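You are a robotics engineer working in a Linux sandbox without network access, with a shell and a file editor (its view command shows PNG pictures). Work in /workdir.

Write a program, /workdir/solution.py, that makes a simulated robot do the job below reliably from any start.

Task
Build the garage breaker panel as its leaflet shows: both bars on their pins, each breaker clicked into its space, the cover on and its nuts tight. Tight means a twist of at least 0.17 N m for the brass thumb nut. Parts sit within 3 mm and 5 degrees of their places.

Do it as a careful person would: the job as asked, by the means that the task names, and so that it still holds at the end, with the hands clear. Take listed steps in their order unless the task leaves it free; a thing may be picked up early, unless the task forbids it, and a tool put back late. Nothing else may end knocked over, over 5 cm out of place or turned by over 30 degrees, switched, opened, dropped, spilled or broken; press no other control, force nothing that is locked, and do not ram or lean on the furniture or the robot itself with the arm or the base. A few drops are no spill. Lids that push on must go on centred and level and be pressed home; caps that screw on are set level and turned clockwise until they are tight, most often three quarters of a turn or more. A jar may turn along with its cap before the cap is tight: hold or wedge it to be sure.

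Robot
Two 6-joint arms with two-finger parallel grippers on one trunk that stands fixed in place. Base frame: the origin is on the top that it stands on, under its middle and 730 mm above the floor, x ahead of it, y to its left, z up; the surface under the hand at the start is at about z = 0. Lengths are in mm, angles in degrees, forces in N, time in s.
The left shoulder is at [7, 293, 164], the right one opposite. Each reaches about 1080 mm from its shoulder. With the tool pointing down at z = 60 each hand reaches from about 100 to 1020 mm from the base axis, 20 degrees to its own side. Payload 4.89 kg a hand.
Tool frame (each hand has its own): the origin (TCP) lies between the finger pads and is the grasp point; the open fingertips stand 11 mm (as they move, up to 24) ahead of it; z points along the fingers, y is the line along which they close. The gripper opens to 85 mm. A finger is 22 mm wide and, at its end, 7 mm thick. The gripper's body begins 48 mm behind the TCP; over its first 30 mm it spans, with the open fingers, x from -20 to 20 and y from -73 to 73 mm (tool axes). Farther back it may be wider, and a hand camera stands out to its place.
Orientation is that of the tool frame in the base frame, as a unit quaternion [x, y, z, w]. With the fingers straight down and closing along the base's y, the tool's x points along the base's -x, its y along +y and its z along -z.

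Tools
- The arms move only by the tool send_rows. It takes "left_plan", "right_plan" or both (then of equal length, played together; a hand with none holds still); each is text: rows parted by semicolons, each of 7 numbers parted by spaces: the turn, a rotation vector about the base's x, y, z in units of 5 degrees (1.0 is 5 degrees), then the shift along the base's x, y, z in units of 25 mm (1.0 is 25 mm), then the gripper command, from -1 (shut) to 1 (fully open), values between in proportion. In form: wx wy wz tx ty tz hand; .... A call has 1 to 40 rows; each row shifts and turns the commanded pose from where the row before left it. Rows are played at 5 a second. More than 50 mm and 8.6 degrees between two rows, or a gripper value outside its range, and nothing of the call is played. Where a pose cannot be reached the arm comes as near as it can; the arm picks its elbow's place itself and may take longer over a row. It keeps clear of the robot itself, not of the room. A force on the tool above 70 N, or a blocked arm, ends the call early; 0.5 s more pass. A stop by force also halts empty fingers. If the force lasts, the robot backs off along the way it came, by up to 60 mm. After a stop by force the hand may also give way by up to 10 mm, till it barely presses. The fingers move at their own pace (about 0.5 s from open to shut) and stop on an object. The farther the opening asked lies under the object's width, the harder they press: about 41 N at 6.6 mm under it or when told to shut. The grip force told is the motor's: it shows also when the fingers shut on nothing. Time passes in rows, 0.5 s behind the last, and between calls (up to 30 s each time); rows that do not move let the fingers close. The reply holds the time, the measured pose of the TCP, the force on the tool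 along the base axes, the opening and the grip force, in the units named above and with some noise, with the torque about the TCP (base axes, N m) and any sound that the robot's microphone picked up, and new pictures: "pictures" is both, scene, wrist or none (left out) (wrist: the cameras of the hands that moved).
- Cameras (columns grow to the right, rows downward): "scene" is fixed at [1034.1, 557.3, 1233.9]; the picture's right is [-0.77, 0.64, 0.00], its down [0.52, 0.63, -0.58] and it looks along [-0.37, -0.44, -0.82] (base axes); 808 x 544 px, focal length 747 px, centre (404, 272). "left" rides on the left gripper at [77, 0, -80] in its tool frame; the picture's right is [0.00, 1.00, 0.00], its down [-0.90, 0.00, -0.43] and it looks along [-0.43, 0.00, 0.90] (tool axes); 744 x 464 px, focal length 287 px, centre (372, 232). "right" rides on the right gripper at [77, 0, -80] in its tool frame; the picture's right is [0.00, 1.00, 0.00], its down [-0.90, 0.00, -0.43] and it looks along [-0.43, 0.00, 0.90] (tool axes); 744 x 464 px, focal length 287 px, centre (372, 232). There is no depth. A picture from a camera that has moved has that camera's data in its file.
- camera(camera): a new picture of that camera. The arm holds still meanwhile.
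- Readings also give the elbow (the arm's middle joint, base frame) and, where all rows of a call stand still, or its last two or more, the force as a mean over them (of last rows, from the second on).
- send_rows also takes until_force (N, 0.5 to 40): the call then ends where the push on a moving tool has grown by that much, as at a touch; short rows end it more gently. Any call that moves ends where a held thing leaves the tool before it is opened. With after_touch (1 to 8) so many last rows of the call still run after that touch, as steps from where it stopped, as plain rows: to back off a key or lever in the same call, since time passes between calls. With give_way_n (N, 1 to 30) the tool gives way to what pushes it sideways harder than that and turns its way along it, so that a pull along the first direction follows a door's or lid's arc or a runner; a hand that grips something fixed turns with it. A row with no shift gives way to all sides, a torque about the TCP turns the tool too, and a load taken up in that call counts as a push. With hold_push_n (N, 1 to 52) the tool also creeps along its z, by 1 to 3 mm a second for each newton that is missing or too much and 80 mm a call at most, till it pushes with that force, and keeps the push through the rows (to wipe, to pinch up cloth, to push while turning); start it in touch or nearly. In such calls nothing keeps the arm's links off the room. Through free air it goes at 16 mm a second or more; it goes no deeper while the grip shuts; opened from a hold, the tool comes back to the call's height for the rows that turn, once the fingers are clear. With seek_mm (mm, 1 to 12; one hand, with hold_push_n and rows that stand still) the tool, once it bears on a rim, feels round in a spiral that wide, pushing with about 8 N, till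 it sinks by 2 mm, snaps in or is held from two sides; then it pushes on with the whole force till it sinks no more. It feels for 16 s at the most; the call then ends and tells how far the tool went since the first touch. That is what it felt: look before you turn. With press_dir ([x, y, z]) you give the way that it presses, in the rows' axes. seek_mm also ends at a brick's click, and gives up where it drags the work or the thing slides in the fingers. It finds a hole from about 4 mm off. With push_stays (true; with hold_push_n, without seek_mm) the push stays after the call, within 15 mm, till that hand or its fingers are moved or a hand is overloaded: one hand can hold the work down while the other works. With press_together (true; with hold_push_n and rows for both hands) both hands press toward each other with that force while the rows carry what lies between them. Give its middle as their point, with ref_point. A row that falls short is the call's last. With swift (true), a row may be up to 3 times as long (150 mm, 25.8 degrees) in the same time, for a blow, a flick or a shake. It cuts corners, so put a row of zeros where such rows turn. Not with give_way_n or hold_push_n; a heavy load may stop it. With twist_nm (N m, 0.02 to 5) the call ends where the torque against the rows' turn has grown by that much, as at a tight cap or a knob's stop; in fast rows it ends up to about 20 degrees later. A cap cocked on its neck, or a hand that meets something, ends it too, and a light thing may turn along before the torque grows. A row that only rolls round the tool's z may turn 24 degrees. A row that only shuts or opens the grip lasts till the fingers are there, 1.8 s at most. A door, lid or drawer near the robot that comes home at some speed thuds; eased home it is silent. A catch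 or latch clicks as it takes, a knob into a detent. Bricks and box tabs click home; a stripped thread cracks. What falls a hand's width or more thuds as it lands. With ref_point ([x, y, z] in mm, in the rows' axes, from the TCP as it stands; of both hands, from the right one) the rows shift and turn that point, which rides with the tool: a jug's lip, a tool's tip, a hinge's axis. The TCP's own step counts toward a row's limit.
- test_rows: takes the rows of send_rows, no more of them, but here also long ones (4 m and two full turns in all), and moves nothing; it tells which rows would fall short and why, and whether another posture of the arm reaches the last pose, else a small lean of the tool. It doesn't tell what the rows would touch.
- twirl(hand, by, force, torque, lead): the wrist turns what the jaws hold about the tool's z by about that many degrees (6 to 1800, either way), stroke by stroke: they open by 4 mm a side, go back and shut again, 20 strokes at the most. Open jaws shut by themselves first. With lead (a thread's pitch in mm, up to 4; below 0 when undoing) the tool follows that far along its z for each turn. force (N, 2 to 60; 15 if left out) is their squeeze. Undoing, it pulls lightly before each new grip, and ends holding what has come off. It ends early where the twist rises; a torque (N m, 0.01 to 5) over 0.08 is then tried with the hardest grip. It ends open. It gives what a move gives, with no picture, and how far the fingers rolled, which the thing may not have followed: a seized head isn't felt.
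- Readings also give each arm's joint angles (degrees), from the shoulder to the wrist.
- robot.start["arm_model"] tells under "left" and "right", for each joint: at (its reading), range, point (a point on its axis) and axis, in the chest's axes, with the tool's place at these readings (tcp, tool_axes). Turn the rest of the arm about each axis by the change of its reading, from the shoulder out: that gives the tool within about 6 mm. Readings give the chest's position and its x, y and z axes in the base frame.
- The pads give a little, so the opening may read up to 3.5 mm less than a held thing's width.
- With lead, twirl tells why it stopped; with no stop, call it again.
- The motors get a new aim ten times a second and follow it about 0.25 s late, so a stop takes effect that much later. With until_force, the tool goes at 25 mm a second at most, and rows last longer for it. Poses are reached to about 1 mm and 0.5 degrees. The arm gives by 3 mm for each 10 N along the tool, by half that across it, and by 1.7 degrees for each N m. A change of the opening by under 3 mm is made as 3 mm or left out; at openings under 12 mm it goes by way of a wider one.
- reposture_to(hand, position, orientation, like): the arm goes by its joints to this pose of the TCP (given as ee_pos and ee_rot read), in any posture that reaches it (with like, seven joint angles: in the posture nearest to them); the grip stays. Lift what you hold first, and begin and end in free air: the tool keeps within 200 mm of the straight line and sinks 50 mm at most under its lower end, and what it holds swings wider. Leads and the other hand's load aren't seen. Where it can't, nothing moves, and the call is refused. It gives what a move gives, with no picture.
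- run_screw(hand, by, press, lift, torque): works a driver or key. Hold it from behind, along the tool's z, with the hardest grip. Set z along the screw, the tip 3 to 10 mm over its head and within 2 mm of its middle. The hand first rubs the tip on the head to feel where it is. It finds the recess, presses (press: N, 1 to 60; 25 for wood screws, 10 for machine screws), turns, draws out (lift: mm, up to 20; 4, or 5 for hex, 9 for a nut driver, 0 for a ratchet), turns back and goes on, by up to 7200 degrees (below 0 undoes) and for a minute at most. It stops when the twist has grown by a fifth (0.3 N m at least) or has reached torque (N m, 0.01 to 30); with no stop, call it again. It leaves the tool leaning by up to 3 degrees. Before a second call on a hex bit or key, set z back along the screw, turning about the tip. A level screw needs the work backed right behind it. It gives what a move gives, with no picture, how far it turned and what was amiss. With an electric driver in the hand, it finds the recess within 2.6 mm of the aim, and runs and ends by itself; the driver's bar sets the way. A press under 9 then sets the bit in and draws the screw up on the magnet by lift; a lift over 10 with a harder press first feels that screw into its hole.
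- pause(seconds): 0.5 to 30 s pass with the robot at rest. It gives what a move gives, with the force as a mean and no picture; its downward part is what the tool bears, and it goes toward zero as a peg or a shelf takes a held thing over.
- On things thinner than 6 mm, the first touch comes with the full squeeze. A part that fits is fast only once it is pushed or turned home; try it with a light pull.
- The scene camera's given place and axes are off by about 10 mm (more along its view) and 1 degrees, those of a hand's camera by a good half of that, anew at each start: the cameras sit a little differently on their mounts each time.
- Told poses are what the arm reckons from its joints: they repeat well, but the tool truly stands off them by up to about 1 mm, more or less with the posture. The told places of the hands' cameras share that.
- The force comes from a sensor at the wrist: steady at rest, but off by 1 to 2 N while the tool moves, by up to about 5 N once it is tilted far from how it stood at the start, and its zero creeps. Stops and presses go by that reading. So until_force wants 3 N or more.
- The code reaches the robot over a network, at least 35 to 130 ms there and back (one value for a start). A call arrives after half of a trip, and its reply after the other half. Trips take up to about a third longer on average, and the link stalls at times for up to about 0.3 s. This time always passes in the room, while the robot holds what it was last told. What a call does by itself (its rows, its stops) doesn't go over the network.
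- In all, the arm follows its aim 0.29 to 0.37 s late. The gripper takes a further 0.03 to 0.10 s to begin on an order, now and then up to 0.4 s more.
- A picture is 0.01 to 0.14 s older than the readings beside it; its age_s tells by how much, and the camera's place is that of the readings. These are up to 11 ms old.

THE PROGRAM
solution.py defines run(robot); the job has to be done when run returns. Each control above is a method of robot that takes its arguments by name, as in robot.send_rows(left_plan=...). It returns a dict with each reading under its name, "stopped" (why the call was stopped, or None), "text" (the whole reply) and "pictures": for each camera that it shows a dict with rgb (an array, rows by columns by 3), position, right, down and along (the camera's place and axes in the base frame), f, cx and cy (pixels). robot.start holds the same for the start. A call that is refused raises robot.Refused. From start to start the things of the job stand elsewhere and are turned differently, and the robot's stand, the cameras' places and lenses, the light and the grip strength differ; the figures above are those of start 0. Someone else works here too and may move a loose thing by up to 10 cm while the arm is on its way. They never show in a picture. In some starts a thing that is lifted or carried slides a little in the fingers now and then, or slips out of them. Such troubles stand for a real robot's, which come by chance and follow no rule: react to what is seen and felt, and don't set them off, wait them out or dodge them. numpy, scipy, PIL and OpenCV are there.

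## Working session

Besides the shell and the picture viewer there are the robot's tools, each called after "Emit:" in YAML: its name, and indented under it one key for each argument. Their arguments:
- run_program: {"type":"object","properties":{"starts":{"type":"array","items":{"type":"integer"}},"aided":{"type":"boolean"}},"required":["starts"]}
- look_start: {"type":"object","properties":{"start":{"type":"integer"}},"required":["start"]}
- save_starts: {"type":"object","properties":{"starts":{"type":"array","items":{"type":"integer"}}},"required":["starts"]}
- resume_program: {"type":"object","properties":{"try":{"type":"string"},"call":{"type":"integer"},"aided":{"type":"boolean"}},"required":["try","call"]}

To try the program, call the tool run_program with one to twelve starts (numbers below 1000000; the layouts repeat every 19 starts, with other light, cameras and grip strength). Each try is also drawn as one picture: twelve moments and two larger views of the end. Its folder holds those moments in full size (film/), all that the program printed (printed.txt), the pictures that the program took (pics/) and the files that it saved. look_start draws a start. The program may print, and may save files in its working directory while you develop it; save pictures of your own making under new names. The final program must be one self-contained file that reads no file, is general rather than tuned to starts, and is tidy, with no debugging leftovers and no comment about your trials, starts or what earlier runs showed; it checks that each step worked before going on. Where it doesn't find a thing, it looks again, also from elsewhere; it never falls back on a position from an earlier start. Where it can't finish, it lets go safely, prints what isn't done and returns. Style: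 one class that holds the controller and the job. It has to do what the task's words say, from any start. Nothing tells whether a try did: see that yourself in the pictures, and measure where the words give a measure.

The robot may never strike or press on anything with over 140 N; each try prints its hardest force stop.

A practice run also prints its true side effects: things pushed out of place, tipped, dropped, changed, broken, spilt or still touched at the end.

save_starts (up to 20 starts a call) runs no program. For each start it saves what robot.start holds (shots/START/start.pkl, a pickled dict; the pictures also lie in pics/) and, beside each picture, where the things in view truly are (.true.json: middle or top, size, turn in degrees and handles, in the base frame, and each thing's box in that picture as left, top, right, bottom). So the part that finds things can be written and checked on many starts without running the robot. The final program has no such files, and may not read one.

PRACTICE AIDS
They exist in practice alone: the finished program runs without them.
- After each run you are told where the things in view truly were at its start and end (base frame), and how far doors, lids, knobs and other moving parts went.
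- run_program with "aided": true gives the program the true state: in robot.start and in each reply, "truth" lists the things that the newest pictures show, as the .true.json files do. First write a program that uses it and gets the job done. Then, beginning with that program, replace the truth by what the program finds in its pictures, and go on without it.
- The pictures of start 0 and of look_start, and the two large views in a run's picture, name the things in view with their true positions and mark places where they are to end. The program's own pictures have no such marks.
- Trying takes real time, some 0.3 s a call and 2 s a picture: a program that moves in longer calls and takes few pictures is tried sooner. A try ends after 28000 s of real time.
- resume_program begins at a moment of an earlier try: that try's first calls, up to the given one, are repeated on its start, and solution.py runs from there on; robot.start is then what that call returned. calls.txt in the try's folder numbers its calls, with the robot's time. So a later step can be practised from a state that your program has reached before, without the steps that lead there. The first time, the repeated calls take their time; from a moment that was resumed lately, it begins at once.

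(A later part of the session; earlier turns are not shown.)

```bash
cd /workdir; cat runs/007_start0/printed.txt | cut -c1-300
```

```text
bar grip r [ 449.9 -295.    45. ] err [-0.1  0.  -0.2] [ 0.24  0.08 -0.16] F [0.2, -0.3, 0.8] [0.0, 0.07, 0.01] w 12.0 41.3 17.1 []
lifted r [ 449.4 -295.   144.6] err [-0.6  0.  -0.6] [ 0.24  0.08 -0.16] F [0.0, 0.1, -1.5] [-0.02, -0.02, -0.02] w 12.0 40.7 19.1 []
touch r [534.9  10.2  68.6] err [-0.1  0.2 18.6] [ 0.24  0.08 -0.16] F [-0.3, -0.1, 0.4] [0.07, 0.02, 0.04] w 12.0 40.8 26.9 ["stopped in row 13 (right hand): the force on the tool changed by as much as was asked; the commanded pose now lies on the row's line, as far along as the tool got"]
push r [535.   10.1  68.6] err [ 0.1 -0.1  3. ] [-0.08 -0.08 -0.  ] F [-1.7, -2.7, 8.0] [0.08, 0.04, 0.06] w 12.0 40.0 28.5 []
push r [535.   10.2  68.5] err [0.1 0.  5.9] [ 0.08 -0.08 -0.  ] F [-3.3, -2.7, 12.2] [0.15, 0.02, 0.07] w 12.0 40.8 30.0 []
push r [535.   10.2  68.5] err [0.1 0.  8.9] [-0.08 -0.08 -0.  ] F [-5.3, -4.4, 19.2] [0.2, 0.04, 0.15] w 12.0 40.6 31.6 []
unload r [534.5   9.6  68.5] err [-0.4 -0.6 -0.1] [-0.08  0.08  0.  ] F [0.3, -1.0, 1.1] [0.12, 0.05, -0.01] w 12.0 40.6 32.5 []
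open r [534.2   9.9  68.7] err [-0.7 -0.3  0.1] [-0.08  0.08  0.  ] F [-2.5, 0.1, 1.0] [-0.01, -0.01, 0.02] w 18.0 0.0 33.7 []
up r [535.1   9.9 138.5] err [ 0.2 -0.3 -0.1] [-0.08  0.08  0.  ] F [0.3, -0.1, -0.1] [0.0, 0.05, -0.01] w 18.4 0.0 35.8 []
   truth neutral bar [400.0, -295.0, 26.0] 90.0 0 [19.0, 32.0]
   truth ground bar [535.0, 10.0, 49.0] 90.0 0 [42.0, 55.0]
bar grip r [ 399.9 -295.2   45.1] err [-0.1 -0.2 -0.1] [-0.24 -0.08  0.32] F [0.1, -0.4, 0.3] [0.04, 0.02, 0.02] w 12.0 41.0 41.9 []
lifted r [ 399.9 -295.4  145.1] err [-0.1 -0.4 -0.1] [-0.24 -0.08  0.32] F [0.2, 0.1, -1.0] [-0.01, 0.02, -0.03] w 12.0 40.8 43.8 []
touch r [414.9   9.2  69.2] err [-0.1 -0.8 19.2] [-0.24 -0.08  0.32] F [-0.4, -0.7, 2.2] [-0.02, -0.01, -0.01] w 12.0 40.9 51.4 ["stopped in row 12 (right hand): the force on the tool changed by as much as was asked; the commanded pose now lies on the row's line, as far along as the tool got"]
push r [415.    9.3  69.2] err [0.1 0.1 3. ] [ 0.16  0.   -0.16] F [-1.6, -2.5, 8.2] [0.32, 0.11, -0.08] w 12.0 41.0 53.0 []
push r [415.1   9.5  69. ] err [0.2 0.3 5.8] [ 0.   -0.   -0.16] F [-3.7, -3.6, 16.3] [-0.08, 0.13, -0.11] w 12.0 40.6 54.5 []
push r [415.1   9.5  69. ] err [0.2 0.3 8.8] [ 0.   -0.   -0.16] F [-5.2, -4.8, 23.9] [-0.12, 0.22, -0.11] w 12.0 41.1 56.1 []
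unload r [415.1   9.5  69. ] err [ 0.2  0.3 -0.2] [0. 0. 0.] F [-0.2, -0.5, 1.2] [0.14, 0.11, -0.09] w 12.0 40.3 57.1 []
open r [415.2   9.4  68.8] err [ 0.3  0.2 -0.4] [0. 0. 0.] F [1.4, -0.5, -0.3] [0.04, 0.08, -0.01] w 17.6 0.1 58.2 []
up r [414.9   9.2 139.8] err [0.  0.  0.6] [0. 0. 0.] F [0.1, -0.1, -0.3] [0.03, 0.02, -0.03] w 18.0 0.1 60.4 []
   truth neutral bar [415.0, 10.0, 49.0] 90.0 0 [42.0, 55.0]
   truth ground bar [535.0, 10.0, 49.0] 90.0 0 [42.0, 55.0]
[[   0.     -0.26    0.97  585.73]
 [   0.     -0.97   -0.26 -185.63]
 [   1.      0.      0.     21.5 ]
 [   0.      0.      0.      1.  ]]
grip r [ 603.7 -190.4   30. ] err [-0.37  0.18  0.6 ] [-0.13 -0.1  -0.3 ] F [0.3, 0.3, 0.3] [-0.05, 0.03, 0.01] w 74.0 40.5 67.6 []
H r [679.9  -0.  170.2] err [-0.1 -0.   0.2] [-0.1   0.39 -0.1 ] F [0.0, -2.3, -1.6] [0.23, -0.05, -0.04] w 74.0 40.1 73.8 []
[10.3, 31.3, 0.0, 89.8, 131.0, 45.9, -75.4]
pre l [679.8  84.8 246.4] err [-0.2  -0.48 -1.24] [0.1  0.09 0.22] F [-0.3, 1.6, 1.0] [-0.01, -0.11, 0.03] w 58.4 0.0 77.7 []
[2.8, 22.4, 0.0, 89.1, 114.6, 45.2, -85.7]
in l [679.5  35.7 197.9] err [-0.5  -0.08 -0.24] [ 0.1  -0.06  0.29] F [-0.2, 2.0, 1.5] [0.01, -0.11, 0.03] w 58.4 0.1 80.2 []
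take l [680.1  36.5 198. ] err [ 0.1   0.72 -0.14] [ 0.1  -0.06  0.29] F [1.7, 3.7, 3.3] [0.03, -0.11, 0.08] w 44.0 40.5 82.3 []
 r [679.6  -0.5 169.5] err [-0.4 -0.5 -0.5] [-0.1   0.39 -0.1 ] F [-1.6, -4.1, -3.8] [0.23, -0.04, -0.01] w 74.0 40.6 82.3 []
give r [680.2   0.4 170.7] err [0.2 0.4 0.7] [ 0.33 -0.04 -0.11] F [-0.1, -2.3, -0.7] [0.26, -0.06, -0.05] w 85.2 0.1 83.4 []
back r [680.1 -42.8 212.7] err [ 0.1  -0.37  0.27] [-0.03  0.17 -0.19] F [0.0, -2.0, -0.7] [0.25, -0.01, -0.04] w 85.2 0.0 85.0 []
touch l [475.3 -36.5  88.2] err [0.3 0.  9. ] [ 0. -0.  0.] F [-0.2, 0.8, 0.8] [-0.03, -0.01, -0.01] w 44.0 41.1 99.6 ["stopped in row 12 (left hand): the force on the tool changed by as much as was asked; the commanded pose now lies on the row's line, as far along as the tool got"]
push l [475.3 -36.6  88.1] err [ 0.  -0.1  2.9] [0.08 0.08 0.  ] F [-1.2, 2.2, 7.5] [0.01, 0.03, -0.03] w 44.0 40.7 101.1 []
push l [475.4 -36.9  88. ] err [ 0.1 -0.4  5.8] [ 0.32  0.   -0.08] F [-1.3, 4.4, 14.8] [0.2, 0.11, -0.1] w 44.0 40.1 102.7 []
push l [475.7 -37.   87.8] err [ 0.4 -0.5  8.6] [ 0.32  0.   -0.08] F [-2.5, 5.5, 21.3] [0.26, 0.2, -0.12] w 44.0 40.8 104.2 []
push l [475.7 -36.2  86.9] err [ 0.4  0.3 10.7] [ 0.08  0.24 -0.16] F [-3.8, 7.5, 26.4] [0.15, 0.27, -0.07] w 44.0 41.1 105.8 ['heard: snap']
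push l [475.8 -36.3  86.9] err [ 0.5  0.2 13.7] [ 0.08  0.24 -0.16] F [-5.3, 9.1, 33.2] [0.14, 0.36, -0.06] w 44.0 40.4 107.3 []
push l [475.8 -36.3  86.8] err [ 0.5  0.2 16.6] [0. 0. 0.] F [-7.3, 10.2, 40.0] [0.16, 0.24, -0.03] w 44.0 41.1 109.0 []
push l [475.8 -36.4  86.7] err [ 0.5  0.1 19.5] [-0.08 -0.08  0.  ] F [-8.8, 11.9, 46.5] [0.09, 0.26, 0.0] w 44.0 40.8 110.5 []
push l [475.9 -36.5  86.6] err [ 0.6  0.  22.4] [-0.08 -0.08  0.  ] F [-10.2, 12.3, 51.4] [0.18, 0.26, 0.0] w 44.0 40.2 112.1 []
unload l [475.9 -36.4  86.7] err [0.  0.1 0.1] [-0. -0.  0.] F [-0.5, 1.1, 0.9] [-0.1, -0.13, 0.01] w 44.0 40.9 113.0 []
pull l [475.9 -36.4  86.7] err [ 0.   0.1 -3.9] [-0. -0.  0.] F [0.9, 0.0, -6.0] [-0.12, -0.09, 0.0] w 44.0 40.8 114.6 []
   truth red breaker [701.0, -7.0, 21.0] 0.0 90 [12.0, 31.0]
   truth red breaker [692.0, -120.0, 21.0] 26.0 90 [12.0, 31.0]
   truth red breaker [475.0, -39.0, 55.0] 90.0 0 [22.0, 88.0]
```

```bash
cd /workdir && ls -la . src runs v | head -120 && cat src/10_geom.py
```

```text
.:
total 84
drwxr-xr-x  8 agent agent  4096 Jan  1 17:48 .
drwxr-xr-x 22 root  root   4096 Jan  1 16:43 ..
-rw-r--r--  1 agent agent  3817 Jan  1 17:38 ba0.py
-rw-r--r--  1 agent agent  4039 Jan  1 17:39 ba1.py
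-rw-r--r--  1 agent agent  5045 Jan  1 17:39 cal0.pkl
-rw-r--r--  1 agent agent  2831 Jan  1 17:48 dev0.py
-rw-r--r--  1 agent agent  1830 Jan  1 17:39 g0.py
-rw-r--r--  1 agent agent  1591 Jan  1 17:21 lib0.py
-rw-r--r--  1 agent agent  2568 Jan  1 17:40 lib1.py
drwxr-xr-x  2 agent agent  4096 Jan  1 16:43 pics
drwxr-xr-x  8 agent agent  4096 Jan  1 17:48 runs
drwxr-xr-x 21 agent agent  4096 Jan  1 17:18 shots
-rw-r--r--  1 agent agent 13291 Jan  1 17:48 solution.py
drwxr-xr-x  2 agent agent  4096 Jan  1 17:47 src
drwxr-xr-x  3 agent agent  4096 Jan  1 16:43 start0
drwxr-xr-x  2 agent agent  4096 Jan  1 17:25 v

runs:
total 32
drwxr-xr-x 8 agent agent 4096 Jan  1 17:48 .
drwxr-xr-x 8 agent agent 4096 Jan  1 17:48 ..
drwxr-xr-x 4 agent agent 4096 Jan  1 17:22 002_start0
drwxr-xr-x 4 agent agent 4096 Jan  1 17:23 003_start0
drwxr-xr-x 4 agent agent 4096 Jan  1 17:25 004_start0
drwxr-xr-x 4 agent agent 4096 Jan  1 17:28 005_start0
drwxr-xr-x 4 agent agent 4096 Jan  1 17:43 006_start0
drwxr-xr-x 4 agent agent 4096 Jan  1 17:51 007_start0

src:
total 16
drwxr-xr-x 2 agent agent 4096 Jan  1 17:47 .
drwxr-xr-x 8 agent agent 4096 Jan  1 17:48 ..
-rw-r--r-- 1 agent agent 7944 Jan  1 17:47 10_geom.py

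v:
total 18664
drwxr-xr-x 2 agent agent    4096 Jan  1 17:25 .
drwxr-xr-x 8 agent agent    4096 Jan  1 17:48 ..
-rw-r--r-- 1 agent agent 2489063 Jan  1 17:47 a.png
-rw-r--r-- 1 agent agent 3001364 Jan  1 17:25 b.png
-rw-r--r-- 1 agent agent 2817530 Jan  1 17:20 sc0.png
-rw-r--r-- 1 agent agent 2888843 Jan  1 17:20 sc1.png
-rw-r--r-- 1 agent agent 2804857 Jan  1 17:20 sc2.png
-rw-r--r-- 1 agent agent 2905981 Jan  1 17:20 sc3.png
-rw-r--r-- 1 agent agent 2184664 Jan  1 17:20 sc4.png
"""Builds the garage breaker panel of the leaflet: bars, breakers, cover, thumb nuts."""
import itertools
from types import SimpleNamespace

import cv2
import numpy as np
from scipy import ndimage
from scipy.spatial.transform import Rotation

HANDS = ("left", "right")
OTHER = {"left": "right", "right": "left"}
X, Y, Z = np.eye(3)


# ---------------------------------------------------------------- poses and boxes
# A pose is a 4 x 4 matrix in mm. A box is a row: centre (3), half sizes (3), axes (9).

def pose(position=(0, 0, 0), rotation=np.eye(3)):
    result = np.eye(4)
    result[:3, :3], result[:3, 3] = rotation, position
    return result


def shift(x=0.0, y=0.0, z=0.0):
    return pose((x, y, z))


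def turn(axis, degrees):
    return pose(rotation=Rotation.from_rotvec(np.multiply(axis, degrees), degrees=True).as_matrix())


def unit(vectors):
    return vectors / np.maximum(np.linalg.norm(vectors, axis=-1, keepdims=True), 1e-9)


def frame(position, z, y):
    """The pose with this z axis whose y axis lies nearest to y."""
    z = unit(np.asarray(z, float))
    x = unit(np.cross(y, z))
    return pose(position, np.column_stack([x, np.cross(z, x), z]))


def inverse(p):
    return pose(-p[:3, :3].T @ p[:3, 3], p[:3, :3].T)


def moved(p, points):
    return np.asarray(points, float) @ p[:3, :3].T + p[:3, 3]


def turned_about(p, point, axis, degrees):
    return pose(point) @ turn(axis, degrees) @ pose(-np.asarray(point)) @ p


def difference(a, b):
    """Shift (mm) and rotation vector (degrees) that lead from pose a to pose b."""
    return b[:3, 3] - a[:3, 3], Rotation.from_matrix(b[:3, :3] @ a[:3, :3].T).as_rotvec(degrees=True)


def distance(a, b):
    return tuple(float(np.linalg.norm(part)) for part in difference(a, b))


def line(a, b, step=48.0, angle=8.3):
    """Poses along the straight way from a to b, without a."""
    way, rotation = difference(a, b)
    count = int(max(1, np.ceil(np.linalg.norm(way) / step), np.ceil(np.linalg.norm(rotation) / angle)))
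    return [pose(a[:3, 3] + way * k / count, turn(rotation, k / count)[:3, :3] @ a[:3, :3])
            for k in range(1, count + 1)]


def box(x0, x1, y0, y1, z0, z1):
    low, high = np.array([x0, y0, z0], float), np.array([x1, y1, z1], float)
    return np.r_[(low + high) / 2, abs(high - low) / 2, np.eye(3).ravel()]


def beam(a, b, radius, side):
    """The box round a link from a to b."""
    axes = frame(a, b - a, side)[:3, :3]
    return np.r_[(a + b) / 2, radius, radius, np.linalg.norm(b - a) / 2, axes.ravel()]


def placed(p, boxes):
    axes = p[:3, :3] @ boxes[:, 6:].reshape(-1, 3, 3)
    return np.c_[moved(p, boxes[:, :3]), boxes[:, 3:6], axes.reshape(-1, 9)]


def gap(first, second, limit=60.0):
    """The least gap between two sets of boxes by separating axes; below 0 where they overlap."""
    if not len(first) or not len(second):
        return limit
    offset = first[:, None, :3] - second[None, :, :3]
    local = np.einsum("ijk,jkl->ijl", offset, second[:, 6:].reshape(-1, 3, 3))
    rough = (abs(local) - second[:, 3:6]).max(2) - np.linalg.norm(first[:, 3:6], axis=1)[:, None]
    i, j = np.nonzero(rough < limit)
    if not len(i):
        return limit
    a, b = (s[:, 6:].reshape(-1, 3, 3).transpose(0, 2, 1) for s in (first[i], second[j]))
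    axes = np.concatenate([a, b, unit(np.cross(a[:, :, None], b[:, None]).reshape(-1, 9, 3) + 1e-7)], 1)
    apart = abs(axes @ offset[i, j][..., None])
    apart -= abs(axes @ a.transpose(0, 2, 1)) @ first[i, 3:6, None]
    apart -= abs(axes @ b.transpose(0, 2, 1)) @ second[j, 3:6, None]
    return min(limit, float(apart.max(1).min()))


def hidden(eye, points, boxes, slack=0.6):
    """Which of the points have one of the boxes between them and the eye."""
    if not len(boxes) or not len(points):
        return np.zeros(len(points), bool)
    axes = boxes[:, 6:].reshape(-1, 3, 3)
    origin = np.einsum("bk,bkl->bl", eye - boxes[:, :3], axes)[:, None]
    rays = points - eye
    step = 1 / (rays @ axes + 1e-9)
    middle, half = -origin * step, abs((boxes[:, None, 3:6] - 0.05) * step)
    enter, leave = (middle - half).max(2), (middle + half).min(2)
    return ((enter < leave) & (leave > 0) & (enter < 1 - slack / np.linalg.norm(rays, axis=1))).any(0)


# ---------------------------------------------------------------- the robot's shape

DOWN = turn(Y, 180)
CAMERA_MOUNT = frame((77, 0, -80), (-0.4297, 0, 0.903), (-0.903, 0, -0.4297))
UPPER_ARM, FOREARM, WRIST_SIDE, WRIST_LINK, WRIST_TO_TCP = 425.0, 392.0, 134.0, 100.0, 242.0
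JOINT_LOW = np.array([-165, -90, 12, -60, 22, -171.0])
JOINT_HIGH = np.array([165, 105, 158, 265, 158, 171.0])
OPEN = 85.0


def fingertip(width):
    """How far the fingertips stand ahead of the TCP at this opening."""
    return np.sqrt(57.1 ** 2 - (width / 2 - 4.9) ** 2) - 32.8


def gripper_boxes(width):
    """Pads, their brackets, knuckles, links, body and camera in the tool frame."""
    tip, half = fingertip(width), width / 2
    boxes = []
    for wide, inner, outer, back, front in ((11, 0, 7, 37.5, 0), (7.5, 7, 13, 45, 4), (14, 0, 32, 60, 39)):
        boxes += [box(-wide, wide, s * (half + inner), s * (half + outer), tip - back, tip - front)
                  for s in (-1, 1)]
    reach = max(half + 32, 62)
    camera = placed(CAMERA_MOUNT, box(-24, 24, -24, 24, -28, 1)[None])[0]
    return np.array(boxes + [box(-20, 20, -reach, reach, -100, -45), box(-38, 38, -38, 38, -150, -78),
                             box(30, 75, -12, 12, -135, -100), camera])


def arm_forward(base, side, joints):
    """The tool's pose and the boxes of the arm's links; side is 1 for the right arm, else -1."""
    pan, lift, elbow, pitch, swing, roll = np.radians(joints)
    out = np.array([np.cos(pan), side * np.sin(pan), 0])
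    across = np.cross(Z, out)
    inward = side * across

    def along(angle):
        return np.sin(angle) * out + np.cos(angle) * Z

    middle = base + UPPER_ARM * along(lift)
    end = middle + FOREARM * along(lift + elbow)
    link = along(lift + elbow - pitch + np.pi / 2)
    first = end + WRIST_SIDE * inward
    wrist = first + WRIST_LINK * link
    z = np.sin(swing) * np.cross(across, link) + np.cos(swing) * inward
    x = -np.cos(roll) * link - side * np.sin(roll) * np.cross(z, link)
    tool = pose(wrist + WRIST_TO_TCP * z, np.column_stack([x, np.cross(z, x), z]))
    links = [beam(base + 138 * inward, middle + 138 * inward, 58, across),
             beam(middle - 55 * inward, middle + 205 * inward, 60, Z),
             beam(middle, end, 45, across), beam(end - 55 * inward, first, 44, link),
             beam(first - 58 * link, wrist, 44, across), beam(wrist - 58 * z, wrist + 100 * z, 44, link)]
    return tool, np.array(links)


def arm_inverse(base, side, tool):
    """The joint angles for a tool pose with the elbow up, or None where it is out of reach."""
    z = tool[:3, 2]
    wrist = tool[:3, 3] - WRIST_TO_TCP * z - base
    radius = np.hypot(wrist[0], wrist[1])
    if radius < WRIST_SIDE + 25:
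        return None
    heading = np.arctan2(wrist[1], wrist[0]) - side * np.arcsin(WRIST_SIDE / radius)
    out = np.array([np.cos(heading), np.sin(heading), 0])
    across = np.cross(Z, out)
    link = unit(np.cross(z, across))
    ahead, up = (wrist - WRIST_LINK * link) @ out, (wrist - WRIST_LINK * link) @ Z
    cosine = (ahead ** 2 + up ** 2 - UPPER_ARM ** 2 - FOREARM ** 2) / (2 * UPPER_ARM * FOREARM)
    if abs(cosine) > 1:
        return None
    elbow = np.arccos(cosine)
    lift = np.arctan2(ahead, up) - np.arctan2(FOREARM * np.sin(elbow), UPPER_ARM + FOREARM * cosine)
    pitch = lift + elbow + np.arctan2(link @ Z, link @ out)
    swing = np.arccos(np.clip(side * z @ across, -1, 1))
    roll = np.arctan2(-side * np.cross(z, link) @ tool[:3, 0], -link @ tool[:3, 0])
    joints = np.degrees([side * heading, lift, elbow, pitch, swing, roll])
    return joints if (joints > JOINT_LOW).all() and (joints < JOINT_HIGH).all() else None
```

```bash
cd /workdir && cat dev0.py && cat /tmp/main.py && cat g0.py && cat ba1.py ba0.py
```

```text
import pickle,time
np.set_printoptions(linewidth=200,suppress=True,precision=2)
class D:
    def __init__(s,robot):
        s.r=robot; s.last=robot.start; s.w={h:85. for h in HANDS}; s.pics=[]
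        s.w={h:(85. if s.last[h+'_grip_width']>84 else 0. if s.last[h+'_gripper_force']>10 else s.last[h+'_grip_width']) for h in HANDS}
        s.aim={h:s.tool(h) for h in HANDS}; s.arm={'left':(np.array([60,420,164.]),-1),'right':(np.array([60,-420,164.]),1)}
    def tool(s,h): return pose(s.last[h+'_ee_pos'],Rotation.from_quat(s.last[h+'_ee_rot']).as_matrix())
    def say(s,h,tag=''):
        L=s.last; e=difference(s.aim[h],s.tool(h))
        extra=[l for l in L['text'].split('\n') if not l.startswith(('left_','right_','chest','clock','left joints','right joints'))]
        print(tag,h[0],s.tool(h)[:3,3],'err',e[0],e[1],'F',L[h+'_contact_force'],L[h+'_torque'],'w',L[h+'_grip_width'],L[h+'_gripper_force'],L['clock'],[x[:230] for x in extra])
    def play(s,h,path,w=None,still=0,say=False,**kw):
        if w is not None: s.w[h]=w
        rows=[]
        for T in list(path)+[path[-1]]*still:
            d,r=difference(s.aim[h],T); s.aim[h]=T
            rows.append(' '.join('%.5f'%v for v in [*(r/5),*(d/25),s.w[h]/42.5-1]))
        while rows:
            s.last=s.r.send_rows(**{h+'_plan':';'.join(rows[:40])},**kw); rows=rows[40:]
        off=distance(s.aim[h],s.tool(h))
        if say or s.last['stopped'] or off[0]>2: s.say(h,say or '')
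        if s.last['stopped']: s.aim[h]=s.tool(h)
    def go(s,h,T=None,w=None,step=48,**kw):
        s.play(h,line(s.aim[h],s.aim[h] if T is None else T,step),w,**kw)
    def by(s,h,d,**kw): s.go(h,pose(d)@s.aim[h],**kw)
    def travel(s,h,T,w=None,**kw):
        a=arm_inverse(*s.arm[h],s.aim[h]); b=arm_inverse(*s.arm[h],T)
        for n in range(1,200):
            path=[arm_forward(*s.arm[h],a+(b-a)*k/n)[0] for k in range(n+1)]
            if all(distance(p,q)[0]<48 and distance(p,q)[1]<8.3 for p,q in zip(path,path[1:])): break
        s.play(h,path[1:],w,**kw)
    def cam(s,h,tag=''):
        r=s.r.camera(camera=h); pic=r['pictures'][h]
        s.pics.append(dict(pic,tag=tag,hand=h,truth=r.get('truth'),tools={k:s.tool(k) for k in HANDS},widths={k:s.last[k+'_grip_width'] for k in HANDS}))
        return r
    def look(s,h,C,yaw,tilt,dist,roll=0,px=(0,-.2)):
        T=turn(Z,yaw)@turn(Y,tilt)@turn(X,roll)@DOWN@CAMERA_MOUNT
        T[:3,3]=np.array(C)-unit(T[:3,:3]@[px[0],px[1],1])*dist
        s.travel(h,T@inverse(CAMERA_MOUNT),still=2); return s.cam(h)
    def truth(s,r,*names):
        for t in r.get('truth') or []:
            if any(n in t['name'] for n in names): print('   truth',t['name'],t['centre'],t['yaw'],t['tilt'],t['foot_top_z'])
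    def save(s): pickle.dump(s.pics,open('pics.pkl','wb'))
def at(x,y,z,yaw=0): return shift(x,y,z)@turn(Z,yaw)@DOWN
def run(robot):
    b=D(robot); h='right'
    try:
        b.travel('left',at(500,450,380))
        b.look(h,[475,10,30],90,-25,170); b.look(h,[475,10,30],0,-25,170)
        for x0,x1 in ((450,535),(400,415)):
            b.travel(h,at(x0,-295,150,90),30)
            b.go(h,at(x0,-295,19+2+24.2,90),step=20,still=1); b.go(h,w=0,say='bar grip')
            b.by(h,[0,0,100],step=25,still=2,say='lifted')
            b.travel(h,at(x1,10,120,90),still=2); b.cam(h,'bar')
            b.go(h,at(x1,10,90,90),step=15,still=2); b.cam(h,'bar')
            b.by(h,[0,0,-40],step=2,until_force=6,say='touch')
            for k in range(3): b.by(h,[0,0,-3],step=1.5,still=2,say='push')
            b.by(h,[0,0,9],say='unload'); b.go(h,w=18,say='open'); b.by(h,[0,0,70],step=15,still=2,say='up'); b.truth(b.cam(h),'bar')
        Bk=frame([606,-191.1,21.5],[np.cos(np.radians(-15.1)),np.sin(np.radians(-15.1)),0],[-np.sin(np.radians(15.1)),-np.cos(np.radians(15.1)),0])@shift(0,0,-21)
        print(Bk)
        G=frame([0,0,19],Bk[2,0]*-X,Y); 
        if (G[:3,0]@Z)>0: G=G@turn(Z,180)
        G=G@shift(0,0,9.5-3-14.4)
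        b.travel(h,Bk@G@shift(0,0,-90),85); b.go(h,Bk@G,step=20,still=1); b.go(h,w=0,say='grip')
        b.by(h,[0,0,130],step=25)
        H=frame([680,0,170],[0,.7071,-.7071],[1,0,0])
        if H[2,0]>0: H=H@turn(Z,180)
        b.travel(h,H,still=2,say='H'); b.cam(h,'held'); print(b.last['right_joint angles'])
        Bh=H@inverse(G)
        F=frame([2.5,0,42.5+21.7],-Z,Y)
        if (Bh@F)[2,0]>0: F=F@turn(Z,180)
        t='left'
        b.travel(t,Bh@F@shift(0,0,-70),58,still=2,say='pre'); b.cam(t,'pre'); print(b.last['left_joint angles'])
        b.go(t,Bh@F,step=12,still=2,say='in'); b.cam(t,'in'); b.cam('scene')
        b.go(t,w=0,say='take'); b.say(h)
        b.go(h,w=85,say='give'); b.go(h,b.aim[h]@shift(0,0,-60),step=20,say='back'); b.travel(h,at(550,-400,350))
        P=shift(475,10,12)@turn(Z,90)
        S=P@shift((3-5.5)*19.6,0,8)
        b.travel(t,shift(0,0,70)@S@F,still=2); b.cam(t,'over')
        b.go(t,shift(0,0,25)@S@F,step=15,still=2); b.cam(t,'over')
        b.by(t,[0,0,-30],step=2,until_force=4,say='touch')
        for k in range(8): b.by(t,[0,0,-3],step=1.5,still=2,say='push')
        b.go(t,b.tool(t),say='unload'); b.by(t,[0,0,4],step=2,still=2,say='pull');  b.by(t,[0,0,-4],step=2)
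        b.go(t,w=54); b.by(t,[0,0,70],step=15,still=2); b.truth(b.cam(t),'red')
        b.look(t,[475,-39,50],0,-20,170)
        b.look(t,[475,-39,50],0,25,190)
    finally: b.save()
import pickle,cv2,numpy as np
from ba0 import camR
from scipy.spatial.transform import Rotation as Rot
np.set_printoptions(linewidth=200,suppress=True,precision=2)
cal=pickle.load(open('cal0.pkl','rb'))
MOUNT={'left':np.array([-.8,-3.05,-1.8,1.55,.6,-4.3]),'right':np.array([.1,.2,1.1,-.25,-.15,-4.23])}
def load(run):
    out=[]
    for p in pickle.load(open(f'runs/{run}/pics.pkl','rb')):
        if p['hand']=='scene': continue
        R0=camR(p); x=MOUNT[p['hand']]
        out.append(dict(p,R=R0@Rot.from_rotvec(x[3:]/300).as_matrix(),t=p['position']+R0@x[:3]))
    return out
def proj(v,X):
    c=(np.asarray(X,float)-v['t'])@v['R']; return c[...,:2]/c[...,2:]*287+[371.5,231.5]
def ray(v,u):
    d=v['R']@np.array([(u[0]-371.5)/287,(u[1]-231.5)/287,1]); return v['t'],d/np.linalg.norm(d)
def tri(*a):
    rs=[ray(v,u) for v,u in a]
    A=sum(np.eye(3)-np.outer(d,d) for o,d in rs); return np.linalg.solve(A,sum((np.eye(3)-np.outer(d,d))@o for o,d in rs))
def rect(v,o,ex,ey,xr,yr,s=4,grid=10,gam=.7):
    xs=np.arange(xr[0],xr[1],1/s); ys=np.arange(yr[1],yr[0],-1/s)
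    X=np.array(o,float)+xs[None,:,None]*np.array(ex)+ys[:,None,None]*np.array(ey)
    u=proj(v,X).astype(np.float32); im=cv2.remap(v['rgb'],u[...,0],u[...,1],cv2.INTER_CUBIC)[:,:,::-1]
    im=(255*(im/255.)**gam).astype(np.uint8).copy()
    for x in range(int(np.ceil(xr[0]/grid))*grid,int(xr[1]),grid):
        c=int((x-xr[0])*s); cv2.line(im,(c,0),(c,6),(0,255,255)); cv2.putText(im,str(x),(c-8,16),0,.3,(0,255,255))
        for y in range(int(np.ceil(yr[0]/grid))*grid,int(yr[1]),grid):
            r=min(int((yr[1]-y)*s),im.shape[0]-1); im[r,c]=(0,255,255)
    for y in range(int(np.ceil(yr[0]/grid))*grid,int(yr[1]),grid):
        r=int((yr[1]-y)*s); cv2.line(im,(0,r),(6,r),(0,255,255)); cv2.putText(im,str(y),(8,r+3),0,.3,(0,255,255))
    return im
from ba0 import *
def tracks2(P):
    F=[feats(p) for p in P]
    par={}
    def find(a):
        while par.setdefault(a,a)!=a: a=par[a]
        return a
    bf=cv2.BFMatcher(); K=np.array([[287,0,371.5],[0,287,231.5],[0,0,1]])
    for i in range(len(P)):
        for j in range(i):
            ms=[]
            for m in bf.knnMatch(F[i][1],F[j][1],k=2):
                if m[0].distance>.75*m[1].distance: continue
                m=m[0]; rs=[]
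                for a,k in ((i,m.queryIdx),(j,m.trainIdx)):
                    u,v=F[a][0][k]; d=camR(P[a])@np.array([(u-372)/287,(v-232)/287,1]); rs.append((P[a]['position'],d/np.linalg.norm(d)))
                A=sum(np.eye(3)-np.outer(d,d) for o,d in rs); X=np.linalg.solve(A+1e-9*np.eye(3),sum((np.eye(3)-np.outer(d,d))@o for o,d in rs))
                if -20<X[2]<120 and np.linalg.norm(np.cross(X-rs[0][0],rs[0][1]))<8: ms.append(m)
            if len(ms)<15: continue
            a=F[i][0][[m.queryIdx for m in ms]]; b=F[j][0][[m.trainIdx for m in ms]]
            E,inl=cv2.findEssentialMat(a,b,K,cv2.RANSAC,.999,1.0)
            for m,ok in zip(ms,inl.ravel()):
                if ok: par[find((i,m.queryIdx))]=find((j,m.trainIdx))
    T={}
    for a in list(par): T.setdefault(find(a),[]).append(a)
    obs=[];n=0
    for t in T.values():
        if len(t)>=3 and len({a for a,_ in t})==len(t):
            obs+=[(n,a,*F[a][0][k]) for a,k in t]; n+=1
    return np.array(obs)
def ba(P,obs,sig_cam=1.,intr=1.):
    pi=obs[:,0].astype(int); ci=obs[:,1].astype(int); uv=obs[:,2:]; nP=pi.max()+1
    R0=np.array([camR(p) for p in P]); t0=np.array([p['position'] for p in P]); n=len(P)
    def cams(x):
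        R=R0@Rot.from_rotvec(x[3:6]/300).as_matrix(); t=t0+R0@x[:3]
        e=x[12:].reshape(-1,6); return Rot.from_rotvec(e[:,3:]/300).as_matrix()@R,t+e[:,:3]
    def proj(x,X):
        R,t=cams(x); f,cx,cy,k1,k2,fa=x[6:12]
        c=np.einsum('nji,nj->ni',R[ci],X[pi]-t[ci]); q=c[:,:2]/c[:,2:]; r2=(q**2).sum(1,keepdims=True)
        return q*(1+k1/300*r2+k2/300*r2*r2)*[287+f,287+f+fa]+[371.5+cx,231.5+cy]-uv
    d=np.einsum('nij,nj->ni',R0[ci],np.c_[(uv-[372,232])/287,np.ones(len(uv))]); d/=np.linalg.norm(d,axis=1,keepdims=True)
    M=np.eye(3)-d[:,:,None]*d[:,None,:]; A=np.zeros((nP,3,3)); b=np.zeros((nP,3)); np.add.at(A,pi,M); np.add.at(b,pi,np.einsum('nij,nj->ni',M,t0[ci]))
    X=np.linalg.solve(A,b[...,None])[...,0]
    x=np.zeros(12+6*n); pr=np.r_[np.full(6,.01),np.full(6,.02/intr),np.full(6*n,.4/sig_cam)]**2
    for s in (20,10,5,3,2,1.5,1,1,.7,.7,.7,.7):
        e=proj(x,X); w=1/(1+(e**2).sum(1)/s**2)
        Jx=np.stack([(proj(x+1e-4*v,X)-e)/1e-4 for v in np.eye(len(x))],2)
        JX=np.stack([(proj(x,X+1e-4*v)-e)/1e-4 for v in np.eye(3)],2)
        V=np.zeros((nP,3,3)); np.add.at(V,pi,np.einsum('n,nai,naj->nij',w,JX,JX)); V+=1e-5*np.eye(3)
        W=np.zeros((nP,3,len(x))); np.add.at(W,pi,np.einsum('n,nai,naj->nij',w,JX,Jx))
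        gX=np.zeros((nP,3)); np.add.at(gX,pi,np.einsum('n,nai,na->ni',w,JX,e))
        J2=(Jx*np.sqrt(w)[:,None,None]).reshape(-1,len(x)); U=J2.T@J2+np.diag(pr); g=np.einsum('n,nai,na->i',w,Jx,e)+pr*x
        Vi=np.linalg.inv(V); Y=Vi@W
        S=U-W.reshape(-1,len(x)).T@Y.reshape(-1,len(x)); dx=-np.linalg.solve(S,g-np.einsum('pij,pi->j',Y,gX))
        x=x+dx; X=X-np.einsum('pij,pj->pi',Vi,gX+W@dx)
    e=proj(x,X); nn=np.linalg.norm(e,axis=1)
    print('obs',len(obs),'med',np.median(nn).round(3),'mount',x[:6].round(2),'intr',x[6:12].round(2))
    return x,X,cams(x),e
if __name__=='__main__':
    np.set_printoptions(linewidth=200,suppress=True)
    A=pickle.load(open(sys.argv[1],'rb')); out={}
    for h in ('left','right'):
        P=[p for p in A if p['hand']==h]
        obs=tracks2(P)
        for sc,it in((.001,.0001),(.001,1),(1,.0001),(1,1)):
            x,X,c,e=ba(P,obs,sc,it)
        print(np.c_[x[12:].reshape(-1,6).round(2),np.bincount(obs[:,1].astype(int)),[p['age_s'] for p in P]])
        print(np.histogram(X[:,2],np.arange(-4,20,1.))[0])
        out[h]=(x,c)
    pickle.dump(out,open('cal0.pkl','wb'))
import pickle,cv2,numpy as np,sys,time
from scipy.optimize import least_squares
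from scipy.spatial.transform import Rotation as Rot
from scipy.sparse import lil_matrix
def camR(p): 
    M=np.array([p['right'],p['down'],p['along']]).T
    u,s,v=np.linalg.svd(M); return u@v
def feats(p):
    g=cv2.cvtColor(p['rgb'],cv2.COLOR_RGB2GRAY)
    m=np.full(g.shape,255,np.uint8)
    cv2.fillPoly(m,[np.array([[0,464],[0,370],[130,350],[225,275],[285,275],[285,350],[240,464]]),np.array([[744,464],[744,370],[614,350],[519,275],[459,275],[459,350],[504,464]])],0)
    k,d=cv2.SIFT_create(contrastThreshold=0.015,enable_precise_upscale=True).detectAndCompute(g,m)
    return np.array([x.pt for x in k]),d
def tracks(P):
    F=[feats(p) for p in P]
    par={}
    def find(a):
        while par.setdefault(a,a)!=a: a=par[a]
        return a
    bf=cv2.BFMatcher()
    for i in range(len(P)):
        for j in range(i):
            ms=[m[0] for m in bf.knnMatch(F[i][1],F[j][1],k=2) if m[0].distance<.75*m[1].distance]
            for m in ms:
                rs=[]
                for a,k in ((i,m.queryIdx),(j,m.trainIdx)):
                    u,v=F[a][0][k]; d=camR(P[a])@np.array([(u-372)/287,(v-232)/287,1]); rs.append((P[a]['position'],d/np.linalg.norm(d)))
                n=np.cross(rs[0][1],rs[1][1])
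                if np.linalg.norm(n)<.02 or abs(n@(rs[0][0]-rs[1][0]))/np.linalg.norm(n)<20:
                    par[find((i,m.queryIdx))]=find((j,m.trainIdx))
    T={}
    for a in list(par): T.setdefault(find(a),[]).append(a)
    obs=[];n=0
    for t in T.values():
        if len(t)>=3 and len({a for a,_ in t})==len(t):
            obs+=[(n,a,*F[a][0][k]) for a,k in t]; n+=1
    return np.array(obs)
def solve(P,obs,free=False,intr=True):
    pi=obs[:,0].astype(int); ci=obs[:,1].astype(int); uv=obs[:,2:]
    R0=np.array([camR(p) for p in P]); t0=np.array([p['position'] for p in P])
    def cams(x):
        R=R0@Rot.from_rotvec(x[3:6]/300).as_matrix(); t=t0+R0@x[:3]
        if free:
            e=x[11:].reshape(-1,6); t=t+e[:,:3]; R=Rot.from_rotvec(e[:,3:]/300).as_matrix()@R
        return R,t
    def res(x,w,ret=False):
        R,t=cams(x); f,cx,cy,k1,k2=x[6:11] if intr else np.zeros(5)
        q=(uv-[371.5+cx,231.5+cy])/(287+f); r2=(q**2).sum(1,keepdims=True); q=q*(1+k1/300*r2+k2/300*r2*r2)
        d=np.einsum('nij,nj->ni',R[ci],np.c_[q,np.ones(len(q))]); d/=np.linalg.norm(d,axis=1,keepdims=True)
        M=(np.eye(3)-d[:,:,None]*d[:,None,:])*w[:,None,None]
        A=np.zeros((pi.max()+1,3,3)); b=np.zeros((pi.max()+1,3))
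        np.add.at(A,pi,M); np.add.at(b,pi,np.einsum('nij,nj->ni',M,t[ci]))
        X=np.linalg.solve(A+1e-9*np.eye(3),b[...,None])[...,0]
        c=np.einsum('nji,nj->ni',R[ci],X[pi]-t[ci]); e=(c[:,:2]/c[:,2:]-q)*287
        if ret: return e,X
        return np.r_[(e*np.sqrt(w)[:,None]).ravel(),x[:11]*.01,x[11:]*.5]
    x=np.zeros(11+(6*len(P) if free else 0)); w=np.ones(len(obs))
    for s in (8,4,2,1,.7,.5,.5,.5):
        e,X=res(x,w,True); w=1/(1+(e**2).sum(1)/s**2)**2+1e-6
        x=least_squares(res,x,args=(w,),max_nfev=3).x
    e,X=res(x,w,True); n=np.linalg.norm(e,axis=1)
    print('obs',len(obs),'med',np.median(n).round(3),'x',x[:11].round(2))
    if free: print(x[11:].reshape(-1,6).round(2))
    return x,X,cams(x)
if __name__=='__main__':
    A=pickle.load(open(sys.argv[1],'rb')); out={}
    for h in ('left','right'):
        P=[p for p in A if p['hand']==h]
        p=P[0]; print(p['pose'][1].T@(p['position']-p['pose'][0]), (p['pose'][1].T@camR(p)).round(4))
        obs=tracks(P)
        solve(P,obs,intr=False)
        x,X,c=solve(P,obs)
        print(np.histogram(X[:,2],np.arange(-4,20,1.))[0])
        x,X,c=solve(P,obs,True)
        print(np.histogram(X[:,2],np.arange(-4,20,1.))[0])
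        out[h]=(x,c)
    pickle.dump(out,open('cal0.pkl','wb'))
```

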